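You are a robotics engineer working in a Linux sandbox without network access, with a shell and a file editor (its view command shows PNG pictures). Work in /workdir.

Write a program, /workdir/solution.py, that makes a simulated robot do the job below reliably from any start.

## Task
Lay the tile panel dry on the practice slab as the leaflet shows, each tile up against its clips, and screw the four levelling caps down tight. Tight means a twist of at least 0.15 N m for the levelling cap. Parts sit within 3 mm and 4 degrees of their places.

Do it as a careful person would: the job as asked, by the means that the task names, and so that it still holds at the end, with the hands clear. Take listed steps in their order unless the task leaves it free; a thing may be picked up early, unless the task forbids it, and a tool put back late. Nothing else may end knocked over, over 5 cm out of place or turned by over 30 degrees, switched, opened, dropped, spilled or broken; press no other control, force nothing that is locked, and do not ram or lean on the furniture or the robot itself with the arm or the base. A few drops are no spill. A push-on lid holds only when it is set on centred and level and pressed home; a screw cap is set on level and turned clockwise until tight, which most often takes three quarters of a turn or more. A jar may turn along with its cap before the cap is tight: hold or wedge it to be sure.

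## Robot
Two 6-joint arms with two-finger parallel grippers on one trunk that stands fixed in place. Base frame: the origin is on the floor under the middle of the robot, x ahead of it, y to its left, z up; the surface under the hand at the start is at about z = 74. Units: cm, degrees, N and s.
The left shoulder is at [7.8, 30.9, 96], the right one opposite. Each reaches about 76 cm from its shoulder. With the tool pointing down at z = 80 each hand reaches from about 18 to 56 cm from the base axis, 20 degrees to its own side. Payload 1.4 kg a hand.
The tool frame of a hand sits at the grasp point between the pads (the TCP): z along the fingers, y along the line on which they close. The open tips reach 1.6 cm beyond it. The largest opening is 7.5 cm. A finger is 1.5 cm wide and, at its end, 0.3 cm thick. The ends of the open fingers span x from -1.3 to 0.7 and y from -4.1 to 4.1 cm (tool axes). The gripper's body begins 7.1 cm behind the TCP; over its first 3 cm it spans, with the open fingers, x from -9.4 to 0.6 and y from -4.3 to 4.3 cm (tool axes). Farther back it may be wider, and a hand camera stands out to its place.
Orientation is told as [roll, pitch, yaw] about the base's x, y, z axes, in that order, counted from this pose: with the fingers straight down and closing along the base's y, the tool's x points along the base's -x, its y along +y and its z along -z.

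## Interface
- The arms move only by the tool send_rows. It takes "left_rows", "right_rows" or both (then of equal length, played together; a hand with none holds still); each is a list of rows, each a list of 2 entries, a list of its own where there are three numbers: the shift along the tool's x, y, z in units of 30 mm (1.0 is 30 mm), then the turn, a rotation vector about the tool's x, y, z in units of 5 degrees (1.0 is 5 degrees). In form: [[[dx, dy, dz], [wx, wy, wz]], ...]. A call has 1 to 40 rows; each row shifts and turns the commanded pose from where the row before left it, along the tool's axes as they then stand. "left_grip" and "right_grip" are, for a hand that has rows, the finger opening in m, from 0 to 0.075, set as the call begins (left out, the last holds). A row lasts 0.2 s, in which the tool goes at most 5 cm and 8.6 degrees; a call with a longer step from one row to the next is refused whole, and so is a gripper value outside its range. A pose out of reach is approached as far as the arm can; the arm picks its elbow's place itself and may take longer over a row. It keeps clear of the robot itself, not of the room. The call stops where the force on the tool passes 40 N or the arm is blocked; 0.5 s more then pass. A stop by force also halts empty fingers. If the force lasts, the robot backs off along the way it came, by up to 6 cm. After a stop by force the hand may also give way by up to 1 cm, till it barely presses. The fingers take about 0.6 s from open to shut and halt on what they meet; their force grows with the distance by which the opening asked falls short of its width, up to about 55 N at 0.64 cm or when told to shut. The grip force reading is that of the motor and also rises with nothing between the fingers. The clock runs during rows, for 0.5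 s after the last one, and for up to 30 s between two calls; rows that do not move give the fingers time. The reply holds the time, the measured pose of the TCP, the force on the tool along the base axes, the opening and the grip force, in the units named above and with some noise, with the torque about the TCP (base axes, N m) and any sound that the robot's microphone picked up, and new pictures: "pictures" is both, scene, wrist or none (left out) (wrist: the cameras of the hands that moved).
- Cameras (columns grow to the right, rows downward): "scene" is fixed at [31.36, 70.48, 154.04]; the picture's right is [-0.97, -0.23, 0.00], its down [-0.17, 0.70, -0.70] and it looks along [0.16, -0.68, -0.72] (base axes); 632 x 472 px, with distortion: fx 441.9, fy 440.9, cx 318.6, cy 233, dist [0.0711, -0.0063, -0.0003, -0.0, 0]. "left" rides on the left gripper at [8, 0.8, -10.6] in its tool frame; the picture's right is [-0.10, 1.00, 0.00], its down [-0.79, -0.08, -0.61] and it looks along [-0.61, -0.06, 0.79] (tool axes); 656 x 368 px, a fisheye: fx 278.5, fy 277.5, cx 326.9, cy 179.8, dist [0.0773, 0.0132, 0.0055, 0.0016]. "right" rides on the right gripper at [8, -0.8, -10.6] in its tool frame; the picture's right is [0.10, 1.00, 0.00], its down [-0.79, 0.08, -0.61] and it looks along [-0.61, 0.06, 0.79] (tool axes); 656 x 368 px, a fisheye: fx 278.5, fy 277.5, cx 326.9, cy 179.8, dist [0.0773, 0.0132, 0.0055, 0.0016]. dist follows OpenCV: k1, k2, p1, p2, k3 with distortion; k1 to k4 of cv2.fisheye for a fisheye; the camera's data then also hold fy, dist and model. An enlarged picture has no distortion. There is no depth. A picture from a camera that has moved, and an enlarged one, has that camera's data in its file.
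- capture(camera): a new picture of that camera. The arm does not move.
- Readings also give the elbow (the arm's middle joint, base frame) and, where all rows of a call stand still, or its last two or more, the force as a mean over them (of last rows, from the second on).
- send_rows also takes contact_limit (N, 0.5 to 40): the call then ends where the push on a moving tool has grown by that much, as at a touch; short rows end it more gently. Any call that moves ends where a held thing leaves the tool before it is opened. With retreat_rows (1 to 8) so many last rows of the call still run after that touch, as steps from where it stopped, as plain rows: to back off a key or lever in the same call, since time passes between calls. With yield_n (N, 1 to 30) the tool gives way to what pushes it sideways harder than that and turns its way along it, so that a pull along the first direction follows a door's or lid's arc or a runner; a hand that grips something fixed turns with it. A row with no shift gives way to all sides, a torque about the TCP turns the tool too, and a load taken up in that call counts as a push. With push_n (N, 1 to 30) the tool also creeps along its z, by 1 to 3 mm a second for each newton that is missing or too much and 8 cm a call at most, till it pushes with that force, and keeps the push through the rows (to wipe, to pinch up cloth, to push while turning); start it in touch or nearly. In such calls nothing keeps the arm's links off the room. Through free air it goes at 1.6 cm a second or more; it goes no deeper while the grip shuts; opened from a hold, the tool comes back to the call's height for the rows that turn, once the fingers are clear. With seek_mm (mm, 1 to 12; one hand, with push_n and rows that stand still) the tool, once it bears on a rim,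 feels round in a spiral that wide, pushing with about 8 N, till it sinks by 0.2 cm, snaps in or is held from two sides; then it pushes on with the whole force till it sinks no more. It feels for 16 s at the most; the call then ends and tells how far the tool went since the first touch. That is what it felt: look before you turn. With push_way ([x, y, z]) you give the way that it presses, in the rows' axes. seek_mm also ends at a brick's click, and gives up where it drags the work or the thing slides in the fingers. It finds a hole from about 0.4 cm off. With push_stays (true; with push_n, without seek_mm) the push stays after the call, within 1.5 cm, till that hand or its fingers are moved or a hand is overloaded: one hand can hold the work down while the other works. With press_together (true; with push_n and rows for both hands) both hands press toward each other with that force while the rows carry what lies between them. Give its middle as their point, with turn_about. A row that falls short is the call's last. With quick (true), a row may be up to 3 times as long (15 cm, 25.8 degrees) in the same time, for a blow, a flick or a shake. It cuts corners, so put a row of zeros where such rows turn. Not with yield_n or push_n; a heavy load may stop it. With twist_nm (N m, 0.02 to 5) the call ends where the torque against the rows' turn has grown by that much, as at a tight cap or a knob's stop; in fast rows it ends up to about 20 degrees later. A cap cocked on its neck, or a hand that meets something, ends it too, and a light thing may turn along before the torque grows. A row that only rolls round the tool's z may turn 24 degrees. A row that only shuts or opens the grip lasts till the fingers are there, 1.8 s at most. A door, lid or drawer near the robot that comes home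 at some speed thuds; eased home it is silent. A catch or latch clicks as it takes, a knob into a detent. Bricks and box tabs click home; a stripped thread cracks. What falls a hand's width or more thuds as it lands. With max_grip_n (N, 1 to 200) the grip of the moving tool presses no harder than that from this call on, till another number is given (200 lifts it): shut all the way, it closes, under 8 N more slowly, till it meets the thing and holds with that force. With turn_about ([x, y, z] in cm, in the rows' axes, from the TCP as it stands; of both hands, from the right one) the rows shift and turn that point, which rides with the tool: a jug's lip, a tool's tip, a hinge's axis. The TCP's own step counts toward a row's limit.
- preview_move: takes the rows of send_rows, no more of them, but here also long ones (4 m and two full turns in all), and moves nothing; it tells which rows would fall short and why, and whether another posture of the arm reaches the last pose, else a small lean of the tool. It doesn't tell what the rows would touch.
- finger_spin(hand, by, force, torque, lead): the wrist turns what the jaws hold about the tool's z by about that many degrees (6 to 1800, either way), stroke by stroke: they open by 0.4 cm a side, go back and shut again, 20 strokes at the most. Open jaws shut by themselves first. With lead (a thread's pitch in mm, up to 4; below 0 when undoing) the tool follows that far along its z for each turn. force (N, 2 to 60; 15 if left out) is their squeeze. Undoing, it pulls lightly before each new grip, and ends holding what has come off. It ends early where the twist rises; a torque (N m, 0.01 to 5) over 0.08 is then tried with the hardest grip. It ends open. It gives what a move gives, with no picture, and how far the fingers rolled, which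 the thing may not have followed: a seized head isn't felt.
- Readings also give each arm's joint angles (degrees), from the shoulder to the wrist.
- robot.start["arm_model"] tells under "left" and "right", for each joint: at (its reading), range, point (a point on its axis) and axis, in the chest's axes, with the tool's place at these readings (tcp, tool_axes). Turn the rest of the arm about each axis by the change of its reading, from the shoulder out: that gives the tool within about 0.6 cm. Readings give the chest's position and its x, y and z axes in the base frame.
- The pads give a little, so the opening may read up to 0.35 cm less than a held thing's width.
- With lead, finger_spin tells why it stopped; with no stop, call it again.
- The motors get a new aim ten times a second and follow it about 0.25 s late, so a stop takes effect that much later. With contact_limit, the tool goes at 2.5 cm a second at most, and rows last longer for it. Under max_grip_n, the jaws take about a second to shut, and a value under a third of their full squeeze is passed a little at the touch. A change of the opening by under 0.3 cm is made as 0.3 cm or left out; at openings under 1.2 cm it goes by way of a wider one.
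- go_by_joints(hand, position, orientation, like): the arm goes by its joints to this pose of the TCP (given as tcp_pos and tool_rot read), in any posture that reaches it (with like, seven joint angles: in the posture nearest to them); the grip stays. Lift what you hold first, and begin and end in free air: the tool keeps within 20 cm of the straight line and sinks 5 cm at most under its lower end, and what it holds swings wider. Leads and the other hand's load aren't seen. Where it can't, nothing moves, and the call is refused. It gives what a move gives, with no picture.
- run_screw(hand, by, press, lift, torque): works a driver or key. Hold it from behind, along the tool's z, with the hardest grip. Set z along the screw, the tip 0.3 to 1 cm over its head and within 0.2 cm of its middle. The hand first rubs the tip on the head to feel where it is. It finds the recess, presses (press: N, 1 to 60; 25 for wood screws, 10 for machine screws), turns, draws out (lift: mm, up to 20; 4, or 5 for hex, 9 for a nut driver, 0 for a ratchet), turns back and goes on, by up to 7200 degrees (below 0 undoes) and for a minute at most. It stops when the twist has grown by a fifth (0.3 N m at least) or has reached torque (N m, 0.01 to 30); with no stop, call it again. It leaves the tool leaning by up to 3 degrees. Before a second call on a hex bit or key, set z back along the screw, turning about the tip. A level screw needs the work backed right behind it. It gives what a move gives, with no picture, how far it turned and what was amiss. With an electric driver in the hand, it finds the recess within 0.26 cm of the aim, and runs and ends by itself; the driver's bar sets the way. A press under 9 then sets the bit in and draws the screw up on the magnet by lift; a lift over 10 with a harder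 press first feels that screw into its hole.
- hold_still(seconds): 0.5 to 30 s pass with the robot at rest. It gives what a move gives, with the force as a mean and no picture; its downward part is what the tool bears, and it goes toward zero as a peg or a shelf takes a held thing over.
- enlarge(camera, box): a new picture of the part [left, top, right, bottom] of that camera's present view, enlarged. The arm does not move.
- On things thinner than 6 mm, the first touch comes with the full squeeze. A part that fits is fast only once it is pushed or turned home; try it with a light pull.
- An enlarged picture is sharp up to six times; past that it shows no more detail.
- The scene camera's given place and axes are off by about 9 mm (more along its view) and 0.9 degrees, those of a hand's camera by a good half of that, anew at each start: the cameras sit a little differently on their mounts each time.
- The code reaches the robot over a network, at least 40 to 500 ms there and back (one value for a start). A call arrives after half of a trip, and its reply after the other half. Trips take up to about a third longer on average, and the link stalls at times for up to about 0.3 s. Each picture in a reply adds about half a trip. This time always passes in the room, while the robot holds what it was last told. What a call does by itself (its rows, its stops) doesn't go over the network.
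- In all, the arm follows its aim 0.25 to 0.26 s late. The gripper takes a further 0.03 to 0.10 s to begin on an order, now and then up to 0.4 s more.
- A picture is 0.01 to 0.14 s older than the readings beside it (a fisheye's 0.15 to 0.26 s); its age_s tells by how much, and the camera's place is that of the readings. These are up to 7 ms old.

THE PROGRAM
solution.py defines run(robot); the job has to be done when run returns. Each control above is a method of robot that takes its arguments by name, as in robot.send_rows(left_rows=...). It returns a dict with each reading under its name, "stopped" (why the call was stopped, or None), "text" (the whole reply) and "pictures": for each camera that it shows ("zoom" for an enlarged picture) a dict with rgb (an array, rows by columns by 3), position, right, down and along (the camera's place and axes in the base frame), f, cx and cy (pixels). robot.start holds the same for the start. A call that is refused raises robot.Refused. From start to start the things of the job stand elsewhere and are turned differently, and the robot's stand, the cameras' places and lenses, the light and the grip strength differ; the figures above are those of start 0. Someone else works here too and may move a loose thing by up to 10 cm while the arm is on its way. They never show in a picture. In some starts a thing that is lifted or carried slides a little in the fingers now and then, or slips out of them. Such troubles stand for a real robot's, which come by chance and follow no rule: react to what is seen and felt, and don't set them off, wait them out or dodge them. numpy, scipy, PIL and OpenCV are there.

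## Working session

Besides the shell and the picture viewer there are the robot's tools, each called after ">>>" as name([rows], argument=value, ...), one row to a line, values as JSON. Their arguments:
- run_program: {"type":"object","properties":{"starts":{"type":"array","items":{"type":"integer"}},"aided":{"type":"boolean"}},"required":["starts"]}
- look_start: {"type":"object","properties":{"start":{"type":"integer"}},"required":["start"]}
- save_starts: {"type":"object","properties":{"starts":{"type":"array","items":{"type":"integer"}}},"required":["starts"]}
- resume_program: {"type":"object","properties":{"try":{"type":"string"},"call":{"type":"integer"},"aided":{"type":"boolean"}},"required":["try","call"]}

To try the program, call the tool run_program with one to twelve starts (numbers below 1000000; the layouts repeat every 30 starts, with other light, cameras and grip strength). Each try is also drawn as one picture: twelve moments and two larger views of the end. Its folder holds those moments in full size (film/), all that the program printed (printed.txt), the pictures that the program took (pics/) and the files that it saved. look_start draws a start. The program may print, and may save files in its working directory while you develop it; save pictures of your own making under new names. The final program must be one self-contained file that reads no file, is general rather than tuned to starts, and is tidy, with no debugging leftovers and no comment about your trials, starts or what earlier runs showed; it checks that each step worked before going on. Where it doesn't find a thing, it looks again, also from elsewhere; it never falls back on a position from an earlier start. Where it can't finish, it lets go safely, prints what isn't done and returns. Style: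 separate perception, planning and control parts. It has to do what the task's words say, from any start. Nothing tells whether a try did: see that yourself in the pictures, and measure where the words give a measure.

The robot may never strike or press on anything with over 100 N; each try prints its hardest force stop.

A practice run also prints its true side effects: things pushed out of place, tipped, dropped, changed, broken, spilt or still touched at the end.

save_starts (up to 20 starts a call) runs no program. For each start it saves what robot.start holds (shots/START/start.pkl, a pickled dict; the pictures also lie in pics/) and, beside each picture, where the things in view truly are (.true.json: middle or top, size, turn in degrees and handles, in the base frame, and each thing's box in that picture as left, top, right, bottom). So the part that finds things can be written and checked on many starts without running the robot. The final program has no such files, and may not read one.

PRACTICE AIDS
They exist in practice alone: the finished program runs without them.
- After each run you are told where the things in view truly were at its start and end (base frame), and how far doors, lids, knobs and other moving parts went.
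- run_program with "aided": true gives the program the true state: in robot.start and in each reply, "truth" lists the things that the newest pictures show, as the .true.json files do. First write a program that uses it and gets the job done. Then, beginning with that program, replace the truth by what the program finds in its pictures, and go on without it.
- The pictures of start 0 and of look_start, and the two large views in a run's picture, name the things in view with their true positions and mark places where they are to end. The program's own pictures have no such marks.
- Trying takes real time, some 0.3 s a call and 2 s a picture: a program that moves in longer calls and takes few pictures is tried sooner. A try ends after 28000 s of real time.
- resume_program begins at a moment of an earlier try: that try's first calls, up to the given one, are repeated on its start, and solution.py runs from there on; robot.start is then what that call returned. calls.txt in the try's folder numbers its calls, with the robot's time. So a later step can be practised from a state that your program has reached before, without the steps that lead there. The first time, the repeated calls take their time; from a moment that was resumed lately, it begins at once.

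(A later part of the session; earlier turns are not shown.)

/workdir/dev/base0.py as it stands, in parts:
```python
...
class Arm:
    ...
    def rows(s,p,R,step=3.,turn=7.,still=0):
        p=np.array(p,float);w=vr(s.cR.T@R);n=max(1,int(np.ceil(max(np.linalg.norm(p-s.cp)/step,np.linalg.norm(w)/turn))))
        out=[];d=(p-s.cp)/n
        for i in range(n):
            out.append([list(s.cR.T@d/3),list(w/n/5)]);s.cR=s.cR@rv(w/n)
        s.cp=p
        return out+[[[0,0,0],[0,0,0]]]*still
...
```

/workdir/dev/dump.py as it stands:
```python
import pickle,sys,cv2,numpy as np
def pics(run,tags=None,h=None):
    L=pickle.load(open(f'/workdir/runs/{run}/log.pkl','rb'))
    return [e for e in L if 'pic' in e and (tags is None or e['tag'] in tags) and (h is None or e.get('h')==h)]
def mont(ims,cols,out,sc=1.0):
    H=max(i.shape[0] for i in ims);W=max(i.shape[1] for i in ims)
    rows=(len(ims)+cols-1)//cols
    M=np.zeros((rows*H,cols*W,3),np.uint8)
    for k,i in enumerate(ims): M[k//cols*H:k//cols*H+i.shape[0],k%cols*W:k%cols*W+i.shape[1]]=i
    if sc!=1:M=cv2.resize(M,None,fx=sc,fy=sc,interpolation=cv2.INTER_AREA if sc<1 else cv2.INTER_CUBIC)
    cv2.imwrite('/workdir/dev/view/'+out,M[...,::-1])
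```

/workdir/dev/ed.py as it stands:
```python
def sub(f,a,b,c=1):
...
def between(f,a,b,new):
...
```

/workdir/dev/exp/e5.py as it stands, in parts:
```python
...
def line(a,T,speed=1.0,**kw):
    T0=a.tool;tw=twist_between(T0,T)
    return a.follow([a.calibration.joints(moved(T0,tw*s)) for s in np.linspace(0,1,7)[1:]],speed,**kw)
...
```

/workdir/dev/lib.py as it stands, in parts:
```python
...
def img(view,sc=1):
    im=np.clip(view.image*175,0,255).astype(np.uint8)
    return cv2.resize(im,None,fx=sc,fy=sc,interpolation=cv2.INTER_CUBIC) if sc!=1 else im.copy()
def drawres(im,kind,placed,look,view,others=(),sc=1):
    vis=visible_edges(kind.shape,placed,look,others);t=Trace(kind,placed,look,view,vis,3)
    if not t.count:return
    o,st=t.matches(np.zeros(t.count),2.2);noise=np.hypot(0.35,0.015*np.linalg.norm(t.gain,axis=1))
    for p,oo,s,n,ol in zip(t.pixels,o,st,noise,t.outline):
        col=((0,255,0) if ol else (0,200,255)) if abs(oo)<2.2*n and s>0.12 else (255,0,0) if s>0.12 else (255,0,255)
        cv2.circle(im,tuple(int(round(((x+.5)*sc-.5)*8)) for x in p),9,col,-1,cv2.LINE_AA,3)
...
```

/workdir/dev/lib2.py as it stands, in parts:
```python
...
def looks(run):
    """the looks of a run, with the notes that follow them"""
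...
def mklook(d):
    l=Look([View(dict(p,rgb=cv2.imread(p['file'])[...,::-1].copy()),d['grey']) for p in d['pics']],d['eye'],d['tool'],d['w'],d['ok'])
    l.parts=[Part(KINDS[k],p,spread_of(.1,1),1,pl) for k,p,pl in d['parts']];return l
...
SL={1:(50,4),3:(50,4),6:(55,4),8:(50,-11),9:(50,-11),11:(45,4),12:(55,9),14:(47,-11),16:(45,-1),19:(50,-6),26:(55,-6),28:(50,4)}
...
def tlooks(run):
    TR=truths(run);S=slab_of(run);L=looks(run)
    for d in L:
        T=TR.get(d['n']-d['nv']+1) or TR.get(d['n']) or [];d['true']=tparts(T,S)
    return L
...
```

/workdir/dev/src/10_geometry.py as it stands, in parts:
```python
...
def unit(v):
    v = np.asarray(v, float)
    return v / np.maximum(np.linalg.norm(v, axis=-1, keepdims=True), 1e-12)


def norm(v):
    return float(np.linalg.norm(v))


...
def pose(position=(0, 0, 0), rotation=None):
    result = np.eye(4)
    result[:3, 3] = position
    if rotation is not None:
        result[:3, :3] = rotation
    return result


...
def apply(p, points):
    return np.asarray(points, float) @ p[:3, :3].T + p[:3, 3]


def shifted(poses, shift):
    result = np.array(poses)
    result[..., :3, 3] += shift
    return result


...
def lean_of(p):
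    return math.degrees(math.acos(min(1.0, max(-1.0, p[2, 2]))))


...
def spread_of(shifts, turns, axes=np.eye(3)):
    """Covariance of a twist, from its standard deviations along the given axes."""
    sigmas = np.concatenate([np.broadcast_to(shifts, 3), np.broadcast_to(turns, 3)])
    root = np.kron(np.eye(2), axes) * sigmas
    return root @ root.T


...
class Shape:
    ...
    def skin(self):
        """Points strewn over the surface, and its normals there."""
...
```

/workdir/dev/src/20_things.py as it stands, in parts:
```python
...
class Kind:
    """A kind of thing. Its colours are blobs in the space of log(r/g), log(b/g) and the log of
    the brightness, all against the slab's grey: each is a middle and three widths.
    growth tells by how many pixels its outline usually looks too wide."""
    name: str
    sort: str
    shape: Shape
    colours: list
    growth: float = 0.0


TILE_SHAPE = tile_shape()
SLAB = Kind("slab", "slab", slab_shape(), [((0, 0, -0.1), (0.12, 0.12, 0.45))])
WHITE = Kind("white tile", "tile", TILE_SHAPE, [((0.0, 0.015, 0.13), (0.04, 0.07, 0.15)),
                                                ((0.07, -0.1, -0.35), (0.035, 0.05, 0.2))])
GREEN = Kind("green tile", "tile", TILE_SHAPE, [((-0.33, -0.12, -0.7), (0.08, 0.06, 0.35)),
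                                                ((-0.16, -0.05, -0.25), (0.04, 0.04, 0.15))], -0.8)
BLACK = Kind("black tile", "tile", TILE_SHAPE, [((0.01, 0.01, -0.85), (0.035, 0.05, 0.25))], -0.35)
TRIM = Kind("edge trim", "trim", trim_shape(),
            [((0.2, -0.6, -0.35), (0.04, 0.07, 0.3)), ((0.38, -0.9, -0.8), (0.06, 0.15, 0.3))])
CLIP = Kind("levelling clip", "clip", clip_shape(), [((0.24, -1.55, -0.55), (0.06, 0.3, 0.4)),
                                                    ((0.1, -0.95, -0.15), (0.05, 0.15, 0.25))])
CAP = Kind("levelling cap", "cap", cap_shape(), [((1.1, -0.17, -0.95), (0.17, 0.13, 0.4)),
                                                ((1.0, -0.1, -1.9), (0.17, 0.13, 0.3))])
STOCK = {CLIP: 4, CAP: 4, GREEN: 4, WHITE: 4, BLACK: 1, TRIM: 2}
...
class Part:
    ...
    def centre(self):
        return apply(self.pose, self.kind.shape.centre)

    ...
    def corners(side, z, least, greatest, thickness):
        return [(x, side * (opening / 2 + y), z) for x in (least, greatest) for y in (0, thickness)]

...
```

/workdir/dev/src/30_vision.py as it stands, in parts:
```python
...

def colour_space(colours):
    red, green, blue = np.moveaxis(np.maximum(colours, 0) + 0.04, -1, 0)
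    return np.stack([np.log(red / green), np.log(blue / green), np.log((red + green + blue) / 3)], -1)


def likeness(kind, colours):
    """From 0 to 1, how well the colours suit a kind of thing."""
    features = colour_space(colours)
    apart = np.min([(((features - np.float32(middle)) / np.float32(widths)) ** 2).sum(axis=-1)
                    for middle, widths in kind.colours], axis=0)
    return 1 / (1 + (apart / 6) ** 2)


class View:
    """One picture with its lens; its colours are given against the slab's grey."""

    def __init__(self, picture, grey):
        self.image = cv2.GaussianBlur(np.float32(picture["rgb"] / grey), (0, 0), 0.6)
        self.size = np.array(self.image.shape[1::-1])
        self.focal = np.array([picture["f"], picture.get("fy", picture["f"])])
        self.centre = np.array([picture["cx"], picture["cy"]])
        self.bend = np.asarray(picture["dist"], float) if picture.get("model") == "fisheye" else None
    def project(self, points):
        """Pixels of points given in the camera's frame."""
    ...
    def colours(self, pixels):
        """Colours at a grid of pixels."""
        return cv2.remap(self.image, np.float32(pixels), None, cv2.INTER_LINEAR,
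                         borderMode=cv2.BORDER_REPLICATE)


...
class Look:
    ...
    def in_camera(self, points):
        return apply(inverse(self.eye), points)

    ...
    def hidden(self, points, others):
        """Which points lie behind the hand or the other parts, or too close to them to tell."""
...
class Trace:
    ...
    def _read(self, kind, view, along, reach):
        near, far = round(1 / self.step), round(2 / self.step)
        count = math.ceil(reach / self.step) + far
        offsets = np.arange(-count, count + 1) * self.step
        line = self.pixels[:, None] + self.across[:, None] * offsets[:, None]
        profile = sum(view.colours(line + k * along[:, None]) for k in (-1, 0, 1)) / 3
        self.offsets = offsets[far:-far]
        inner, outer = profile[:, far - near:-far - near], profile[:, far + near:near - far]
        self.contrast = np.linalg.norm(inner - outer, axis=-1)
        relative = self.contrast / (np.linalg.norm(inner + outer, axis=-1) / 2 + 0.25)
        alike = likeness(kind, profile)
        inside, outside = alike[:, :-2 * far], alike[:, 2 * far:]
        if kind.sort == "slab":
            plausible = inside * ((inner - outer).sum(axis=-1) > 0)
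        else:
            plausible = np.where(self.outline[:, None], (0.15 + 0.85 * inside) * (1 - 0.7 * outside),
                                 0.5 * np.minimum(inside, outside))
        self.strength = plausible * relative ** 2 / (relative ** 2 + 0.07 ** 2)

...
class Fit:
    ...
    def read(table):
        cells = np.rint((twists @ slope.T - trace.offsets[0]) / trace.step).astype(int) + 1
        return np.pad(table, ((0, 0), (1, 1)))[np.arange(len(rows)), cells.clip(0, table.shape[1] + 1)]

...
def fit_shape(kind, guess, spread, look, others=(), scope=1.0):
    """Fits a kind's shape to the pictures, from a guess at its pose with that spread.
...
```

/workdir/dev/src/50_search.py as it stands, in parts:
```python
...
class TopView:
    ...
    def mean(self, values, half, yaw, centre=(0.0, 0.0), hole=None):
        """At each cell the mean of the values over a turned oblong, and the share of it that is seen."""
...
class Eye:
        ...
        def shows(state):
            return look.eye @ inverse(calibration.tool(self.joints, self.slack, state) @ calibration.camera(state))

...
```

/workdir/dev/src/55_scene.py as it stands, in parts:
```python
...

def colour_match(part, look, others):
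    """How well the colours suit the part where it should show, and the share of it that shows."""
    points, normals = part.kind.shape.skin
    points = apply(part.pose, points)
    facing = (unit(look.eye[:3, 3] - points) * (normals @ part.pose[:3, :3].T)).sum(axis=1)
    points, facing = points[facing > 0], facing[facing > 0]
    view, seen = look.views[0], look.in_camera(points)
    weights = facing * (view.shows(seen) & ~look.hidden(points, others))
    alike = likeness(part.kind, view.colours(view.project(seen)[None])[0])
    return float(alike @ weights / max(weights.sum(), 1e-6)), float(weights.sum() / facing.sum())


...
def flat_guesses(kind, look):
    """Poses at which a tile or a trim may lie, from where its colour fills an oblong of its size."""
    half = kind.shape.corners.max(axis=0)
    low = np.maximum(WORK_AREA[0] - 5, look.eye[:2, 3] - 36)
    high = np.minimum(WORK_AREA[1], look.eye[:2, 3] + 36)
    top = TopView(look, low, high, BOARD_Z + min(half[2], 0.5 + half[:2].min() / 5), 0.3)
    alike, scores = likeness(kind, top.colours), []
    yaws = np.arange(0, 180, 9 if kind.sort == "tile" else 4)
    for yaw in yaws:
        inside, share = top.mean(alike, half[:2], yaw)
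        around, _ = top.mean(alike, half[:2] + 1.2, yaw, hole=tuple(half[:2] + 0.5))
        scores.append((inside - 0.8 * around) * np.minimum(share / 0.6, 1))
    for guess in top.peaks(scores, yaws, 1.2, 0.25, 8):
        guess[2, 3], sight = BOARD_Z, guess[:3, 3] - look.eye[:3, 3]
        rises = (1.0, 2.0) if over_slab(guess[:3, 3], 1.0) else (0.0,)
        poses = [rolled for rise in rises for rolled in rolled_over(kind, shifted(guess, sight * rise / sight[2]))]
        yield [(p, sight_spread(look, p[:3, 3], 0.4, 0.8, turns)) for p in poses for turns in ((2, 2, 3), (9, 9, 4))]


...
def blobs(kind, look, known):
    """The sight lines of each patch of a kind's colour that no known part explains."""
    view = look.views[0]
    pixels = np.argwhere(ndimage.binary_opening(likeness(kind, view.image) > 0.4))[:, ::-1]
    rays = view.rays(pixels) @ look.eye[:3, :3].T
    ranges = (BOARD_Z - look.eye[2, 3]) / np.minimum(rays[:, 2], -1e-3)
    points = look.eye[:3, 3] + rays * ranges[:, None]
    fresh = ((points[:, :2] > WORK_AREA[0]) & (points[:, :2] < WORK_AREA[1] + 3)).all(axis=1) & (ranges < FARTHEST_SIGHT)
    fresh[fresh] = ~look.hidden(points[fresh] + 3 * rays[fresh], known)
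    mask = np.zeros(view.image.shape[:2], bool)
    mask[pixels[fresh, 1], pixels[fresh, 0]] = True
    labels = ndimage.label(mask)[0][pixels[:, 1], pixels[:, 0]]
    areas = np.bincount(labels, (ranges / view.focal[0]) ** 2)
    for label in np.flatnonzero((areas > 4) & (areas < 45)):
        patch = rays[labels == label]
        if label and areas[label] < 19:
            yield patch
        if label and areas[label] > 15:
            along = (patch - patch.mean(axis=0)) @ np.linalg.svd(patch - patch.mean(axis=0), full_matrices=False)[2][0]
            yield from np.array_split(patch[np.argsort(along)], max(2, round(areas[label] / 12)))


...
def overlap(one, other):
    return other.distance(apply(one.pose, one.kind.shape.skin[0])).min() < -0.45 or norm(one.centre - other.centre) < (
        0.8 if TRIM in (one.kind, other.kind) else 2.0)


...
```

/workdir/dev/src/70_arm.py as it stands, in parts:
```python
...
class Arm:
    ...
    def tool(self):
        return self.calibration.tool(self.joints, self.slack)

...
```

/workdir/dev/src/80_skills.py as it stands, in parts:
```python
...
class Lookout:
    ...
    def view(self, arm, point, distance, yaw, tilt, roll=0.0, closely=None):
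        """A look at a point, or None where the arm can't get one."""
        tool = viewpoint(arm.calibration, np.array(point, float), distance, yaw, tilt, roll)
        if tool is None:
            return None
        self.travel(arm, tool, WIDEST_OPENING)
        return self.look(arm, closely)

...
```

```bash
cd /workdir/dev; cat lib.py; cat vw.py; cat t41.py; ls /workdir/runs | tail -30
```

```text
import sys;sys.path.insert(0,"/workdir/dev")
import glob,pickle,time,sys,os
for f in sorted(glob.glob('/workdir/dev/src/*.py')): exec(compile(open(f).read(),f,'exec'))
np.set_printoptions(precision=2,suppress=True,linewidth=170)
from dump import mont
def draw(im,kind,placed,look,view,others=(),col=(0,255,255),sc=1):
    vis=visible_edges(kind.shape,placed,look,others);t=Trace(kind,placed,look,view,vis,2)
    if t.count:
        for p,o in zip(t.pixels,t.outline):cv2.circle(im,tuple(int(round(((x+.5)*sc-.5)*8)) for x in p),8,col if o else (255,0,255),-1,cv2.LINE_AA,3)
def img(view,sc=1):
    im=np.clip(view.image*175,0,255).astype(np.uint8)
    return cv2.resize(im,None,fx=sc,fy=sc,interpolation=cv2.INTER_CUBIC) if sc!=1 else im.copy()
def drawres(im,kind,placed,look,view,others=(),sc=1):
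    vis=visible_edges(kind.shape,placed,look,others);t=Trace(kind,placed,look,view,vis,3)
    if not t.count:return
    o,st=t.matches(np.zeros(t.count),2.2);noise=np.hypot(0.35,0.015*np.linalg.norm(t.gain,axis=1))
    for p,oo,s,n,ol in zip(t.pixels,o,st,noise,t.outline):
        col=((0,255,0) if ol else (0,200,255)) if abs(oo)<2.2*n and s>0.12 else (255,0,0) if s>0.12 else (255,0,255)
        cv2.circle(im,tuple(int(round(((x+.5)*sc-.5)*8)) for x in p),9,col,-1,cv2.LINE_AA,3)
def records(run):
    d=run if run.startswith('/') else '/workdir/runs/'+run;out=[];n=0
    with open(d+'/rec.pkl','rb') as f:
        while True:
            try:e=pickle.load(f)
            except EOFError:break
            if e[0] not in('note','refused'):
                if e[0]!='start':n+=1
                e[2]['_n']=n;e[2]['_d']=d
            out.append(e)
    files={k:iter(sorted(glob.glob(f'{d}/pics/*_{k}.png'),key=lambda f:int(os.path.basename(f).split('_')[0]))) for k in('left','right','scene','zoom')}
    for e in out:
        if e[0] not in('note','refused'):
            for k,p in e[2]['pictures'].items():p['file']=next(files[k],None)
    return out
def with_rgb(r):
    r=dict(r);r['pictures']={k:dict(p,rgb=cv2.imread(p['file'])[...,::-1].copy()) for k,p in r['pictures'].items()};return r
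class End(BaseException):pass
class Replay:
    class Refused(Exception):pass
    def __init__(s,run,stop=None):
        s.L=[e for e in records(run) if e[0]!='note'];s.start=with_rgb(s.L[0][2]);s.i=0;s.n=0;s.stop=stop
    def note(s,**kw):pass
    def __getattr__(s,name):
        def g(**kw):
            s.i+=1
            if s.i>=len(s.L) or (s.stop and s.n>=s.stop):raise End('end')
            e=s.L[s.i]
            if e[0]=='refused':raise s.Refused(e[2])
            if e[0]!=name:raise End(f'diverged at {s.n+1}: {name} vs {e[0]}')
            s.n+=1;return with_rgb(e[2])
        return g
exec(open('/workdir/dev/lib.py').read())
KINDS={k.name:k for k in STOCK}
def looks(run):
    """the looks of a run, with the notes that follow them"""
    R=records(run);o=[];pics=[]
    for e in R:
        if e[0]=='note':
            n=e[1]
            if n.get('tag')=='look':o.append(dict(n,n=e[2],pics=pics[-n['nv']:],notes=[]))
            elif o and e[2]==o[-1]['n']:o[-1]['notes'].append(n)
        elif e[0] not in('refused','start'):pics+=list(e[2]['pictures'].values())
    return o
def mklook(d):
    l=Look([View(dict(p,rgb=cv2.imread(p['file'])[...,::-1].copy()),d['grey']) for p in d['pics']],d['eye'],d['tool'],d['w'],d['ok'])
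    l.parts=[Part(KINDS[k],p,spread_of(.1,1),1,pl) for k,p,pl in d['parts']];return l
def show(run,ns,out,view=-1,cols=3,sc=.6,dots=True):
    L=looks(run);ims=[]
    for n in ns:
        d=min(L,key=lambda d:abs(d['n']-n));l=mklook(d);v=l.views[view];im=img(v)
        for t in d['notes']:
            if 'pose' in t and dots:drawres(im,KINDS[t['kind']],t['pose'],l,v,[p for p in l.parts if norm(p.pose[:3,3]-t['pose'][:3,3])>1.5])
        im=im[::-1,::-1].copy();cv2.putText(im,str(d['n']),(5,25),0,.9,(255,255,0),2);ims.append(im)
    mont(ims,cols,out,sc)
if __name__=='__main__':show(sys.argv[1],list(map(int,sys.argv[3:])),'a.png',-1 if 'z' in sys.argv[2] else 0,3 if 'z' in sys.argv[2] else 2,.66 if 'z' in sys.argv[2] else 1,'n' not in sys.argv[2])
exec(open('/workdir/dev/lib2.py').read())
if __name__=='__main__':
  for run in sys.argv[1:]:
    last=None;print('==',run)
    for d in looks(run):
        if d['n']<43:continue
        c={k.name:sum(p[0]==k.name for p in d['parts'])-v for k,v in STOCK.items()};c={k.split()[0 if 'tile' in k else 1]:v for k,v in c.items() if v}
        b=[tuple(p[1][:3,3].round(0)) for p in d['parts'] if 'black' in p[0] and not p[2] and p[1][2,3]<1]
        s=str(c)+' black '+' '.join('%d,%d,%d'%x for x in b)
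        if s!=last:print('#%d'%d['n'],s,end=' | ')
        last=s
    print()
007_start8
007_start9
008_start11
008_start2
008_start4
009_start11
009_start2
009_start4
010_start24
011_start2
011_start24
011_start9
012_start0
012_start2
012_start24
013_start24
014_start24
015_start24
016_start1
016_start11
016_start12
016_start14
016_start16
016_start19
016_start26
016_start28
016_start3
016_start6
016_start8
016_start9
```

```bash
cd /workdir/dev; for s in 8 9 14; do echo == $s; grep -v '^   \|^--' ../runs/016_start$s/log.txt | head -20; done; python3 t41.py 016_start8 016_start9 016_start14
```

```text
== 8
#46 the edge trim at y = 16: no pick after the approach False
#46 looking for edge trim [  4.82 -32.06  -0.33]
#52 the edge trim at y = 16: no pick after the approach False
#52 looking for edge trim [  4.82 -32.09  -0.33]
#57 the edge trim at y = 16: no pick after the approach False
#57 looking for edge trim [  4.81 -32.09  -0.32]
#62 the edge trim at y = 16: no pick after the approach False
#62 looking for edge trim [  4.82 -32.07  -0.34]
#67 the edge trim at y = 16: no pick after the approach False
#67 looking for edge trim [  4.83 -32.06  -0.36]
#72 the edge trim at y = 16: no pick after the approach False
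#72 looking for edge trim [  4.83 -32.06  -0.34]
#78 the edge trim at y = 16: no pick after the approach False
#78 looking for edge trim [  4.84 -32.07  -0.36]
#83 the edge trim at y = 16: no pick after the approach False
#83 looking for edge trim [  4.83 -32.06  -0.34]
#88 the edge trim at y = 16: no pick after the approach False
#88 looking for edge trim [  4.84 -32.06  -0.37]
#93 the edge trim at y = 16: no pick after the approach False
#93 looking for edge trim [  4.83 -32.06  -0.36]
== 9
#46 the edge trim at y = 16: no pick after the approach False
#46 looking for edge trim [  5.5  -34.4   -0.35]
#52 the edge trim at y = 16: no pick after the approach False
#52 looking for edge trim [  5.47 -34.44  -0.33]
#57 the edge trim at y = 16: no pick after the approach False
#57 looking for edge trim [  5.48 -34.43  -0.33]
#62 the edge trim at y = 16: no pick after the approach False
#62 looking for edge trim [  5.44 -34.44  -0.29]
#67 the edge trim at y = 16: no pick after the approach False
#67 looking for edge trim [  5.48 -34.42  -0.35]
#72 the edge trim at y = 16: no pick after the approach False
#72 looking for edge trim [  5.47 -34.45  -0.31]
#78 the edge trim at y = 16: no pick after the approach False
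#78 looking for edge trim [  5.47 -34.43  -0.32]
#83 the edge trim at y = 16: no pick after the approach False
#83 looking for edge trim [  5.47 -34.43  -0.33]
#88 the edge trim at y = 16: no pick after the approach False
#88 looking for edge trim [  5.46 -34.42  -0.31]
#93 the edge trim at y = 16: no pick after the approach False
#93 looking for edge trim [  5.46 -34.43  -0.31]
== 14
#46 the edge trim at y = 16: no pick after the approach False
#46 looking for edge trim [  5.07 -32.57  -0.33]
#52 the edge trim at y = 16: no pick after the approach False
#52 looking for edge trim [  5.07 -32.6   -0.31]
#57 the edge trim at y = 16: no pick after the approach False
#57 looking for edge trim [  5.06 -32.59  -0.28]
#62 the edge trim at y = 16: no pick after the approach False
#62 looking for edge trim [  5.09 -32.59  -0.33]
#67 the edge trim at y = 16: no pick after the approach False
#67 looking for edge trim [  5.09 -32.6   -0.31]
#72 the edge trim at y = 16: no pick after the approach False
#72 looking for edge trim [  5.08 -32.59  -0.33]
#78 the edge trim at y = 16: no pick after the approach False
#78 looking for edge trim [  5.07 -32.59  -0.3 ]
#83 the edge trim at y = 16: no pick after the approach False
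#83 looking for edge trim [  5.06 -32.59  -0.31]
#88 the edge trim at y = 16: no pick after the approach False
#88 looking for edge trim [  5.07 -32.57  -0.29]
#93 the edge trim at y = 16: no pick after the approach False
#93 looking for edge trim [  5.07 -32.59  -0.31]
== 016_start8
#43 {} black -12,-31,-1 | #49 {'trim': -1} black -12,-31,-1 | #52 {} black -12,-31,-1 | #54 {'trim': -1} black -12,-31,-1 | #57 {} black -12,-31,-1 | #59 {'trim': -1} black -12,-31,-1 | #62 {} black -12,-31,-1 | #64 {'trim': -1} black -12,-31,-1 | #67 {} black -12,-31,-1 | #69 {'trim': -1} black -12,-31,-1 | #72 {} black -12,-31,-1 | #75 {'trim': -1} black -12,-31,-1 | #78 {} black -12,-31,-1 | #80 {'trim': -1} black -12,-31,-1 | #83 {} black -12,-31,-1 | #85 {'trim': -1} black -12,-31,-1 | #88 {} black -12,-31,-1 | #90 {'trim': -1} black -12,-31,-1 | #93 {} black -12,-31,-1 | #95 {'trim': -1} black -12,-31,-1 | #98 {} black -12,-31,-1 | #101 {'trim': -1} black -12,-31,-1 | #104 {} black -12,-31,-1 | 
== 016_start9
#43 {} black -12,-35,-1 | #46 {} black -11,-35,-2 | #49 {'clip': -2, 'trim': -1} black -12,-35,-1 | #52 {} black -12,-35,-1 | #54 {'clip': -2, 'trim': -1} black -12,-35,-1 | #57 {} black -12,-35,-1 | #59 {'clip': -2, 'trim': -1} black -12,-35,-1 | #62 {} black -12,-35,-1 | #64 {'clip': -2, 'trim': -1} black -12,-35,-1 | #67 {} black -12,-35,-1 | #69 {'clip': -2, 'trim': -1} black -12,-35,-1 | #72 {} black -12,-35,-1 | #75 {'clip': -2, 'trim': -1} black -12,-35,-1 | #78 {} black -12,-35,-1 | #80 {'clip': -2, 'trim': -1} black -12,-35,-1 | #83 {} black -12,-35,-1 | #85 {'clip': -2, 'trim': -1} black -12,-35,-1 | #88 {} black -12,-35,-1 | #90 {'clip': -2, 'trim': -1} black -12,-35,-1 | #93 {} black -12,-35,-1 | #95 {'clip': -2, 'trim': -1} black -12,-35,-1 | #98 {} black -12,-35,-1 |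 #101 {'clip': -2, 'trim': -1} black -12,-35,-1 | #104 {} black -12,-35,-1 | 
== 016_start14
#43 {} black -15,-33,-1 | #46 {} black -15,-33,-2 | #49 {'trim': -1} black -15,-33,-1 | #52 {} black -15,-33,-1 | #54 {'trim': -1} black -15,-33,-1 | #57 {} black -15,-33,-1 | #59 {'trim': -1} black -15,-33,-1 | #62 {} black -15,-33,-1 | #64 {'trim': -1} black -15,-33,-1 | #67 {} black -15,-33,-1 | #69 {'trim': -1} black -15,-33,-1 | #72 {} black -15,-33,-1 | #75 {'trim': -1} black -15,-33,-1 | #78 {} black -15,-33,-1 | #80 {'trim': -1} black -15,-33,-1 | #83 {} black -15,-33,-1 | #85 {'trim': -1} black -15,-33,-1 | #88 {} black -15,-33,-1 | #90 {'trim': -1} black -15,-33,-1 | #93 {} black -15,-33,-1 | #95 {'trim': -1} black -15,-33,-1 | #98 {} black -15,-33,-1 | #101 {'trim': -1} black -15,-33,-1 | #104 {} black -15,-33,-1 | 
```

```bash
cd /workdir/dev; cat > t43.py <<'E'
exec(open('/workdir/dev/lib2.py').read())
ims=[]
for run,n in [a.split(':') for a in sys.argv[1:]]:
    d=min(looks('016_start'+run if '_' not in run else run),key=lambda d:abs(d['n']-int(n)));l=mklook(d)
    im=img(l.views[0])[::-1,::-1].copy();cv2.putText(im,f"{run}:{d['n']}",(5,25),0,.9,(255,255,0),2);ims.append(im)
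mont(ims,2,'a.png',1)
E
python3 t43.py 8:46 9:46 14:46 9:49
```

```text
(no output)
```

View /workdir/dev/view/a.png

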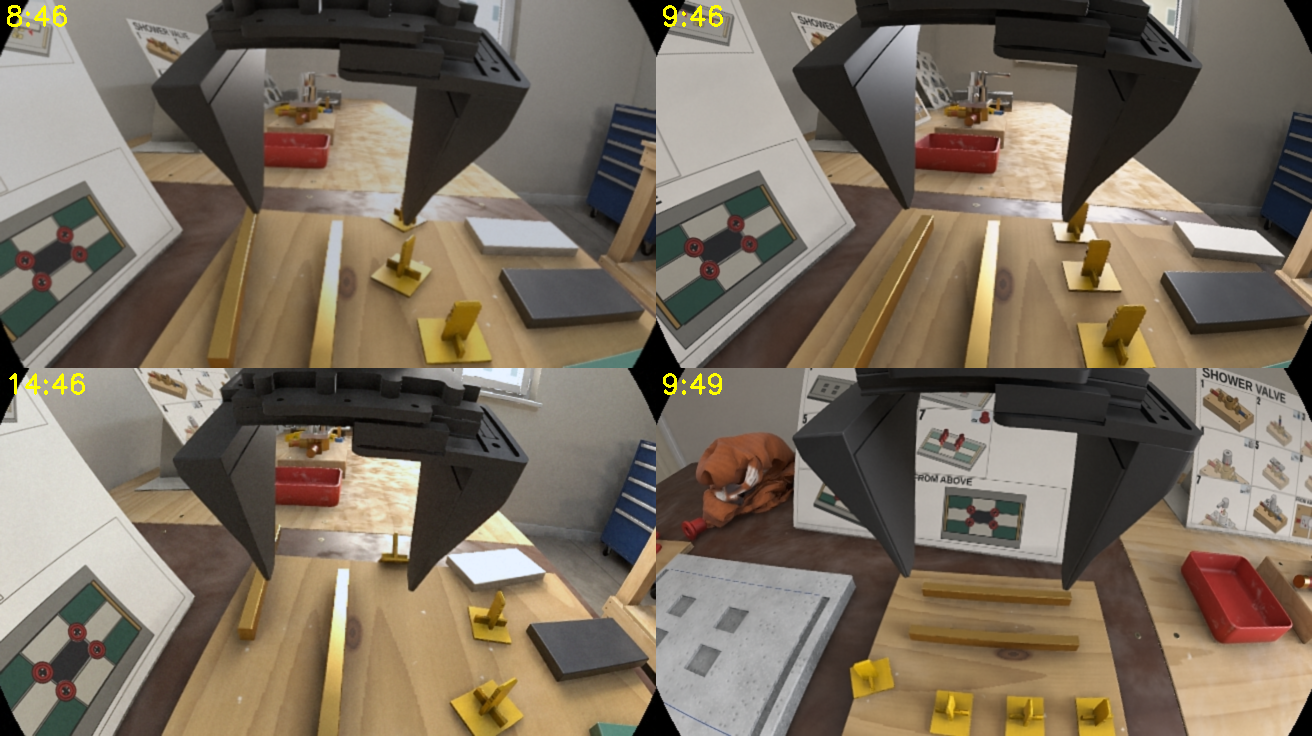

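```bash
cd /workdir/dev; cat > t44.py <<'E'
exec(open('/workdir/dev/lib2.py').read())
out={k.name:[] for k in STOCK}
for s in SL:
    run=f'016_start{s}'
    for d in tlooks(run)[8::2]:
        l=mklook(d);v=l.views[0]
        for p in l.parts:
            t=[q for q in d['true'] if q.kind is p.kind and norm(q.centre-p.centre)<.5 and q.tilt<3]
            if not t or lean_of(p.pose)>3 or norm(p.centre-l.eye[:3,3])>35:continue
            P,N=p.kind.shape.skin;P=apply(p.pose,P);N=N@p.pose[:3,:3].T
            inner=(np.abs(p.kind.shape.skin[0][:,:2])<p.kind.shape.corners.max(0)[:2]-.25).all(1)
            ok=(N[:,2]>.9)&inner;P=P[ok]
            if not len(P):continue
            others=[q for q in l.parts if q is not p]+[q for q in d['true'] if norm(q.centre-p.centre)>.6]
            ok=v.shows(l.in_camera(P))&~l.hidden(P,others);P=P[ok][:25]
            if len(P)<3:continue
            c=v.colours(v.project(l.in_camera(P))[None])[0]
            out[p.kind.name]+=[(*f,*cc,*ss,s) for f,cc,ss in zip(colour_space(c),c,unit(P-l.eye[:3,3]))]
pickle.dump({k:np.array(v) for k,v in out.items()},open('/tmp/cols.pkl','wb'))
E
time python3 t44.py; cat > t45.py <<'E'
exec(open('/workdir/dev/lib2.py').read())
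D=pickle.load(open('/tmp/cols.pkl','rb'));ims=[]
for k in (TRIM,CLIP,CAP,GREEN,WHITE,BLACK):
    A=D[k.name];L=likeness(k,A[:,3:6]);print(k.name,len(A),(L<.4).mean())
    for col in (0,1):
        im=np.full((320,320,3),255,np.uint8);lo,hi=((-.6,1.4),(-2,.4))[col]
        X=lambda f:int((f-lo)/(hi-lo)*320);Y=lambda b:int((.6-b)/2.4*320)
        for t in np.arange(-2,2,.2):cv2.line(im,(X(t),0),(X(t),320),(150,)*3 if abs(t)<.01 else (230,)*3);cv2.line(im,(0,Y(t)),(320,Y(t)),(150,)*3 if abs(t)<.01 else (230,)*3)
        for a,l in zip(A,L):cv2.circle(im,(X(a[col]),Y(a[2])),0,(0,150,0) if l>.4 else (255,0,0),-1)
        cv2.putText(im,k.name+(' r/g',' b/g')[col],(5,315),0,.5,(0,0,0),1);ims.append(im)
mont(ims,4,'a.png',1)
E
python3 t45.py
```

```text
edge trim 14768 0.2114030335861322
levelling clip 15394 0.19390671690268935
levelling cap 5939 0.2552618285906718
green tile 29147 0.07853295364874602
white tile 38219 0.0076925089615112905
black tile 9582 0.2244834063869756
real	0m54.261s
user	0m48.576s
sys	0m1.886s
```

View /workdir/dev/view/a.png

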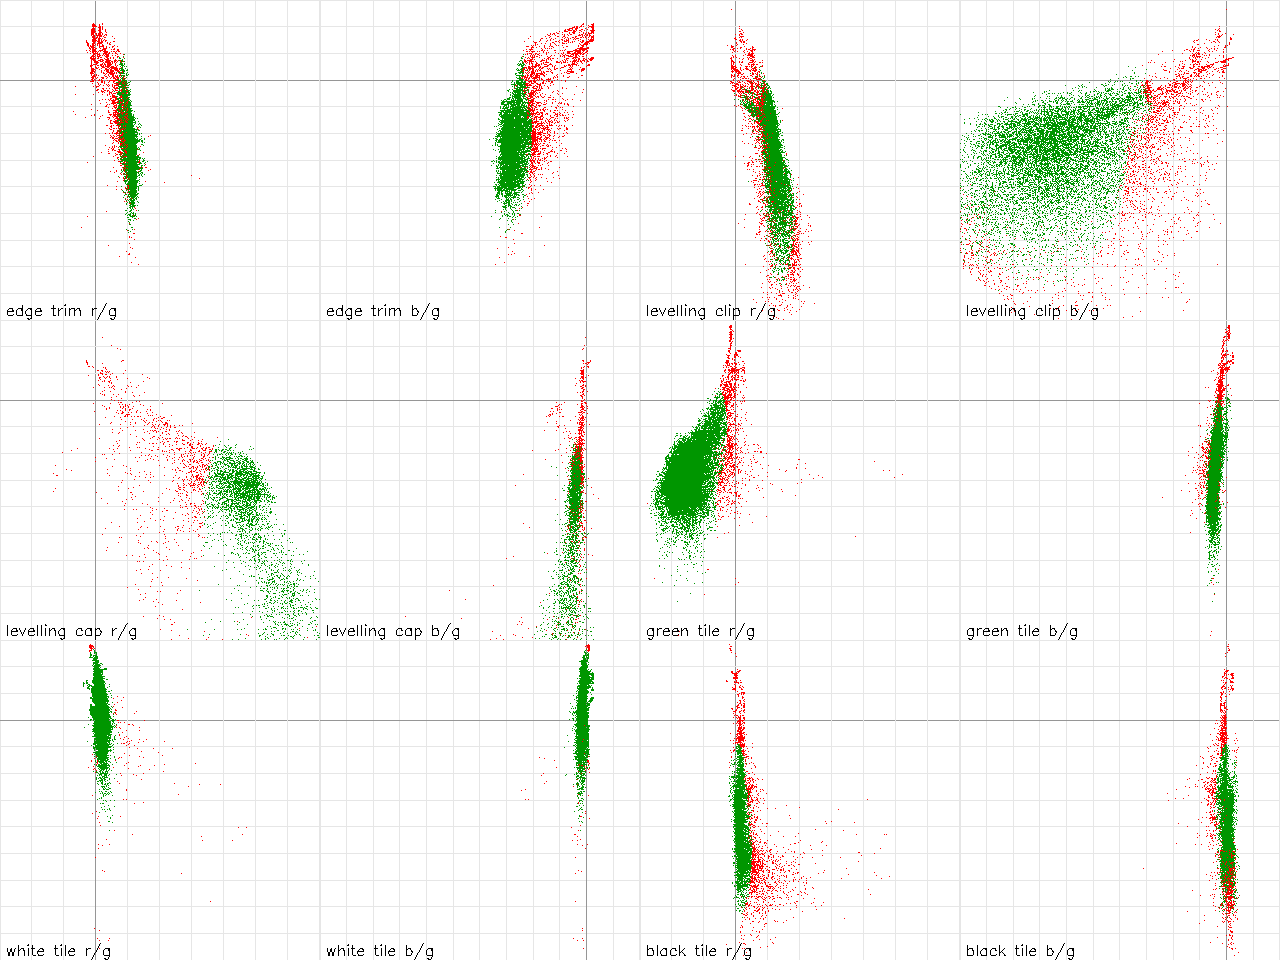

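```bash
cd /workdir/dev; cp -r src src_bak_1227b; python3 - <<'E'
from ed import *
sub('20_things.py','''    colours: list
    growth: float = 0.0
''','''    colours: list
    growth: float = 0.0

    @functools.cached_property
    def glare(self):
        """The blobs on the way from its colour to white, where a face mirrors a light."""
        middle = np.array(self.colours[0][0])
        widths = (0.045, 0.06, 0.2) + np.abs(middle) * (0.08, 0.08, 0.0)
        return [(middle + share * ((0.0, 0.0, 0.2) - middle), widths) for share in (0.25, 0.5, 0.75, 1.0)]
''')
between('30_vision.py','def likeness','class View','''def likeness(blobs, colours):
    """From 0 to 1, how near the colours are to any of some blobs."""
    features = colour_space(colours)
    apart = np.min([(((features - np.float32(middle)) / np.float32(widths)) ** 2).sum(axis=-1)
                    for middle, widths in blobs], axis=0)
    return 1 / (1 + (apart / 6) ** 2)


''')
sub('30_vision.py','alike = likeness(kind, profile)','alike = likeness(kind.colours, profile)')
sub('30_vision.py','''        else:
            plausible = np.where(''','''        else:
            inside = np.maximum(inside, GLARE_WEIGHT * likeness(kind.glare, profile[:, :-2 * far]))
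            plausible = np.where(''')
sub('30_vision.py','def colour_space(','GLARE_WEIGHT = 0.5\n\n\ndef colour_space(')
sub('55_scene.py','likeness(kind, top.colours)','likeness(kind.colours, top.colours)')
sub('55_scene.py','likeness(kind, view.image)','likeness(kind.colours, view.image)')
sub('55_scene.py','def colour_match(part, look, others):','def colour_match(part, look, others, glare=False):')
sub('55_scene.py','alike = likeness(part.kind, view','alike = likeness(part.kind.colours + part.kind.glare * glare, view')
E
cat ed.py; grep -n "def between" -A8 ed.py >/dev/null; sed -n 5,25p src/30_vision.py
cat > t46.py <<'E'
exec(open('/workdir/dev/lib2.py').read())
rng=np.random.default_rng(0);rows=[]
for s in map(int,sys.argv[2:]):
    run=f'016_start{s}';seen=set()
    for d in tlooks(run):
        if d['n']<43 or d['nv']<2 or d['notes']:continue
        key=tuple(d['eye'][:3,3].round())
        if key in seen:continue
        seen.add(key);l=mklook(d)
        for p in l.parts:
            t=[q for q in d['true'] if q.kind is p.kind and norm(q.centre-p.centre)<.6]
            R=norm(p.centre-l.eye[:3,3])
            if p.placed or not t or R>30:continue
            others=[q for q in l.parts if q is not p]
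            for neg in (0,1):
                q=Part(p.kind,p.pose)
                if neg:
                    a=rng.uniform(0,6.3);q.pose=shifted(p.pose,rng.uniform(2.5,7)*np.array([np.cos(a),np.sin(a),0]))
                    if any(overlap(q,o) for o in others):continue
                if colour_match(q,l,others)[1]<.4:continue
                r=[s,d['n'],p.kind.name,neg,R,norm(p.centre[:2]-l.tool[:2,3]),t[0].tilt,colour_match(q,l,others)[1],colour_match(q,l,others)[0],colour_match(q,l,others,True)[0]]
                for GLARE_WEIGHT in (0,.5):
                    f=fit_shape(q.kind,q.pose,spread_of(.13,.9),l,others);r+=[f.agreement,f.seen,norm(Part(q.kind,f.pose).centre[:2]-t[0].centre[:2])]
                rows.append(r)
pickle.dump(rows,open(f'/tmp/rech{sys.argv[1]}.pkl','wb'))
E
(time python3 t46.py a 1 3 6 8 9 11) 2>&1 | tail -3 & (python3 t46.py b 12 14 16 19 26 28); wait
```

```text
def sub(f,a,b,c=1):
    f='/workdir/dev/src/'+f+('' if f.endswith('.py') else '.py');s=open(f).read();assert a in s,(f,a);open(f,'w').write(s.replace(a,b,c))
def between(f,a,b,new):
    f='/workdir/dev/src/'+f+('' if f.endswith('.py') else '.py');s=open(f).read();i=s.index(a);j=s.index(b,i+1) if b else len(s);open(f,'w').write(s[:i]+new+s[j:])
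# =============================================================================

GLARE_WEIGHT = 0.5


def colour_space(colours):
    red, green, blue = np.moveaxis(np.maximum(colours, 0) + 0.04, -1, 0)
    return np.stack([np.log(red / green), np.log(blue / green), np.log((red + green + blue) / 3)], -1)


def likeness(blobs, colours):
    """From 0 to 1, how near the colours are to any of some blobs."""
    features = colour_space(colours)
    apart = np.min([(((features - np.float32(middle)) / np.float32(widths)) ** 2).sum(axis=-1)
                    for middle, widths in blobs], axis=0)
    return 1 / (1 + (apart / 6) ** 2)


class View:
    """One picture with its lens; its colours are given against the slab's grey."""

real	0m52.012s
user	0m50.978s
sys	0m0.247s
```

```bash
cd /workdir/dev; cat > t47.py <<'E'
import pickle,numpy as np
np.set_printoptions(precision=2,suppress=True,linewidth=170)
R=pickle.load(open('/tmp/recha.pkl','rb'))+pickle.load(open('/tmp/rechb.pkl','rb'))
for k in sorted({r[2] for r in R}):
  for neg in (0,1):
    A=np.array([r[4:] for r in R if r[2]==k and r[3]==neg],float)
    q=(50,90,97,100) if neg else (0,3,10,50)
    P=lambda x:np.percentile(x,q)
    old=A[:,6]*np.minimum(1,.3+A[:,4]);new=A[:,9]*np.minimum(1,.3+A[:,5])
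    print(f'{k:15}',neg,len(A),'col',P(A[:,4]),P(A[:,5]),'agr',P(A[:,6]),P(A[:,9]),'cred',P(old),P(new))
print('worst positives')
for r in sorted([r for r in R if not r[3]],key=lambda r:r[13]*min(1,.3+r[9]))[:25]:print(r[:3],np.array(r[4:]))
print('best negatives')
for r in sorted([r for r in R if r[3]],key=lambda r:-r[13]*min(1,.3+r[9]))[:12]:print(r[:3],np.array(r[4:]))
E
python3 t47.py
```

```text
black tile      0 17 col [0.11 0.36 0.66 0.81] [0.72 0.72 0.74 0.86] agr [0.22 0.37 0.55 0.76] [0.21 0.36 0.55 0.78] cred [0.22 0.28 0.45 0.71] [0.21 0.36 0.55 0.78]
black tile      1 12 col [0.26 0.54 0.55 0.55] [0.31 0.55 0.57 0.58] agr [0.03 0.42 0.49 0.51] [0.03 0.42 0.49 0.51] cred [0.01 0.36 0.4  0.41] [0.02 0.36 0.4  0.42]
edge trim       0 40 col [0.2  0.23 0.37 0.7 ] [0.56 0.6  0.71 0.84] agr [0.44 0.57 0.65 0.94] [0.58 0.61 0.74 0.94] cred [0.22 0.29 0.51 0.9 ] [0.58 0.61 0.74 0.93]
edge trim       1 36 col [0.11 0.31 0.7  0.74] [0.69 0.89 0.93 0.95] agr [0.06 0.39 0.55 0.63] [0.09 0.43 0.63 0.64] cred [0.02 0.15 0.54 0.63] [0.09 0.36 0.63 0.64]
green tile      0 97 col [0.6  0.69 0.74 0.86] [0.67 0.78 0.83 0.9 ] agr [0.28 0.47 0.53 0.76] [0.25 0.45 0.53 0.76] cred [0.28 0.46 0.53 0.76] [0.25 0.45 0.53 0.76]
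green tile      1 80 col [0.32 0.62 0.79 0.84] [0.4  0.7  0.84 0.93] agr [0.03 0.31 0.53 0.66] [0.03 0.35 0.54 0.66] cred [0.01 0.19 0.5  0.66] [0.02 0.28 0.51 0.66]
levelling cap   0 35 col [0.74 0.75 0.8  0.85] [0.84 0.86 0.87 0.92] agr [0.83 0.84 0.86 0.93] [0.83 0.84 0.85 0.94] cred [0.83 0.84 0.86 0.93] [0.83 0.84 0.85 0.94]
levelling cap   1 30 col [0.1  0.38 0.43 0.6 ] [0.21 0.46 0.5  0.62] agr [0.05 0.12 0.13 0.15] [0.05 0.11 0.12 0.12] cred [0.02 0.06 0.11 0.11] [0.03 0.08 0.09 0.11]
levelling clip  0 114 col [0.23 0.43 0.64 0.79] [0.54 0.68 0.74 0.87] agr [0.28 0.62 0.68 0.87] [0.31 0.62 0.71 0.87] cred [0.2  0.54 0.63 0.85] [0.31 0.6  0.69 0.87]
levelling clip  1 102 col [0.11 0.26 0.35 0.8 ] [0.5  0.67 0.76 0.93] agr [0.02 0.14 0.23 0.47] [0.03 0.19 0.24 0.47] cred [0.01 0.07 0.14 0.47] [0.03 0.16 0.21 0.47]
white tile      0 69 col [0.65 0.68 0.81 0.92] [0.78 0.82 0.84 0.94] agr [0.5  0.65 0.68 0.93] [0.5  0.65 0.68 0.93] cred [0.5  0.64 0.67 0.93] [0.5  0.65 0.68 0.93]
white tile      1 58 col [0.45 0.71 0.8  0.83] [0.46 0.72 0.83 0.84] agr [0.05 0.27 0.41 0.43] [0.05 0.27 0.41 0.43] cred [0.04 0.2  0.31 0.33] [0.04 0.2  0.31 0.33]
worst positives
[12, 46, 'black tile'] [25.35 18.86  0.    0.99  0.72  0.72  0.22  0.89  0.1   0.21  0.89  0.1 ]
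[19, 657, 'green tile'] [19.24  2.82 47.    1.    0.76  0.78  0.28  1.    0.25  0.25  1.    0.22]
[26, 109, 'levelling clip'] [24.79  9.79  0.    1.    0.41  0.73  0.28  1.    0.07  0.31  1.    0.15]
[19, 577, 'green tile'] [20.55  4.06 47.    0.94  0.82  0.83  0.49  0.79  0.29  0.38  0.79  0.32]
[19, 586, 'green tile'] [20.72  3.97 47.    0.94  0.86  0.86  0.45  0.8   0.32  0.45  0.8   0.32]
[28, 402, 'green tile'] [24.09 16.68  0.    1.    0.9   0.91  0.46  1.    0.57  0.46  1.    0.57]
[28, 239, 'green tile'] [19.97  8.24  0.    1.    0.87  0.89  0.47  1.    0.3   0.47  1.    0.3 ]
[19, 557, 'green tile'] [19.52  4.28 45.    0.94  0.6   0.67  0.48  0.79  0.26  0.5   0.79  0.25]
[16, 315, 'white tile'] [29.95 15.21  0.    0.61  0.85  0.85  0.5   0.82  0.09  0.5   0.82  0.09]
[19, 540, 'green tile'] [19.94  4.24 44.    0.93  0.74  0.77  0.51  0.79  0.3   0.51  0.79  0.3 ]
[16, 315, 'green tile'] [19.48  8.22  0.    1.    0.92  0.93  0.52  1.    0.27  0.52  1.    0.27]
[3, 240, 'green tile'] [20.03  8.68  0.    1.    0.83  0.88  0.52  1.    0.25  0.52  1.    0.25]
[28, 301, 'green tile'] [19.69  8.44  0.    1.    0.81  0.83  0.53  1.    0.16  0.52  1.    0.16]
[19, 548, 'green tile'] [20.31  4.13 45.    0.93  0.83  0.84  0.51  0.79  0.24  0.53  0.79  0.24]
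[26, 46, 'levelling clip'] [18.88  7.78  0.    1.    0.32  0.54  0.64  1.    0.1   0.63  1.    0.06]
[11, 46, 'black tile'] [25.6  17.38  0.    1.    0.74  0.75  0.53  1.    0.07  0.53  1.    0.07]
[3, 228, 'green tile'] [20.01  8.44  0.    1.    0.82  0.88  0.53  1.    0.19  0.53  1.    0.19]
[11, 341, 'green tile'] [19.07  8.01  0.    1.    0.92  0.92  0.53  1.    0.16  0.53  1.    0.16]
[26, 214, 'green tile'] [19.49  7.98  0.    1.    0.85  0.87  0.54  1.    0.17  0.54  1.    0.17]
[3, 543, 'green tile'] [18.33  8.1   0.    1.    0.77  0.85  0.54  1.    0.03  0.54  1.    0.03]
[19, 320, 'green tile'] [19.89  8.27  0.    1.    0.74  0.83  0.54  1.    0.08  0.55  1.    0.08]
[19, 296, 'green tile'] [20.61  8.13  0.    1.    0.9   0.92  0.57  1.    0.48  0.55  1.    0.48]
[26, 109, 'green tile'] [20.9  10.18  0.    1.    0.68  0.82  0.56  1.    0.06  0.56  1.    0.06]
[11, 197, 'green tile'] [19.06  6.83  0.    0.99  0.88  0.9   0.56  0.94  0.2   0.56  0.94  0.2 ]
[16, 57, 'black tile'] [28.55 20.45  0.    1.    0.79  0.81  0.57  1.    0.21  0.57  1.    0.21]
best negatives
[19, 358, 'green tile'] [17.13  0.53  0.    0.78  0.83  0.84  0.66  0.71  2.51  0.66  0.71  2.51]
[12, 408, 'green tile'] [17.38  0.11  0.    0.64  0.82  0.82  0.64  0.61  3.66  0.64  0.61  3.66]
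[11, 46, 'edge trim'] [18.73  6.25  0.    0.94  0.11  0.77  0.44  0.86  2.5   0.64  0.86  2.49]
[6, 61, 'edge trim'] [20.58 15.18  0.    0.73  0.71  0.73  0.63  0.68  4.46  0.63  0.68  4.47]
[26, 78, 'edge trim'] [17.96  2.35  0.    0.99  0.74  0.91  0.55  1.    2.93  0.55  1.    2.93]
[12, 274, 'green tile'] [19.74  8.1   0.    0.74  0.68  0.68  0.52  0.66  4.23  0.52  0.66  4.23]
[26, 240, 'green tile'] [29.44 22.36  0.    0.72  0.61  0.62  0.54  0.63  4.61  0.54  0.63  4.61]
[1, 46, 'levelling clip'] [25.04 10.77  0.    1.    0.8   0.82  0.47  1.    6.54  0.47  1.    6.54]
[3, 240, 'green tile'] [20.03  8.68  0.    0.99  0.7   0.75  0.49  0.96  3.09  0.46  0.96  3.08]
[19, 270, 'green tile'] [28.71 18.15  0.    0.84  0.74  0.75  0.44  0.7   4.15  0.44  0.7   4.15]
[1, 233, 'black tile'] [19.38  1.9   0.    0.77  0.51  0.52  0.51  0.68  4.4   0.51  0.68  4.4 ]
[9, 104, 'edge trim'] [16.35  0.51  0.    1.    0.07  0.72  0.04  1.    3.29  0.39  1.    3.14]
```

```bash
cd /workdir/dev; cat > t48.py <<'E'
exec(open('/workdir/dev/lib2.py').read())
ims=[]
for a in sys.argv[1:]:
    s,n,k=a.split(':');d=min(tlooks('016_start'+s),key=lambda d:abs(d['n']-int(n)));l=mklook(d);v=l.views[0];im=img(v,2)
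    for p in l.parts:
        if k in p.kind.name and not p.placed and norm(p.centre-l.eye[:3,3])<27:
            o=[q for q in l.parts if q is not p];f=fit_shape(p.kind,p.pose,spread_of(.13,.9),l,o);print(a,p.centre,f.agreement)
            drawres(im,p.kind,f.pose,l,v,o,2)
    ims.append(im[::-1,::-1][300:].copy())
mont(ims,1,'a.png',1)
E
python3 t48.py 28:239:green 16:315:green 12:46:black
```

```text
28:239:green [ 2.4  31.93 -0.62] 0.47430830039525695
28:239:green [-10.57  40.16  -0.49] 0.0
28:239:green [-10.51  24.01  -0.51] 0.6398104265402845
16:315:green [-10.54  40.16  -0.53] 0.5217391304347826
16:315:green [-15.18  23.6   -0.43] 0.7041522491349481
12:46:black [-14.47 -32.71  -0.84] 0.20588235294117646
```

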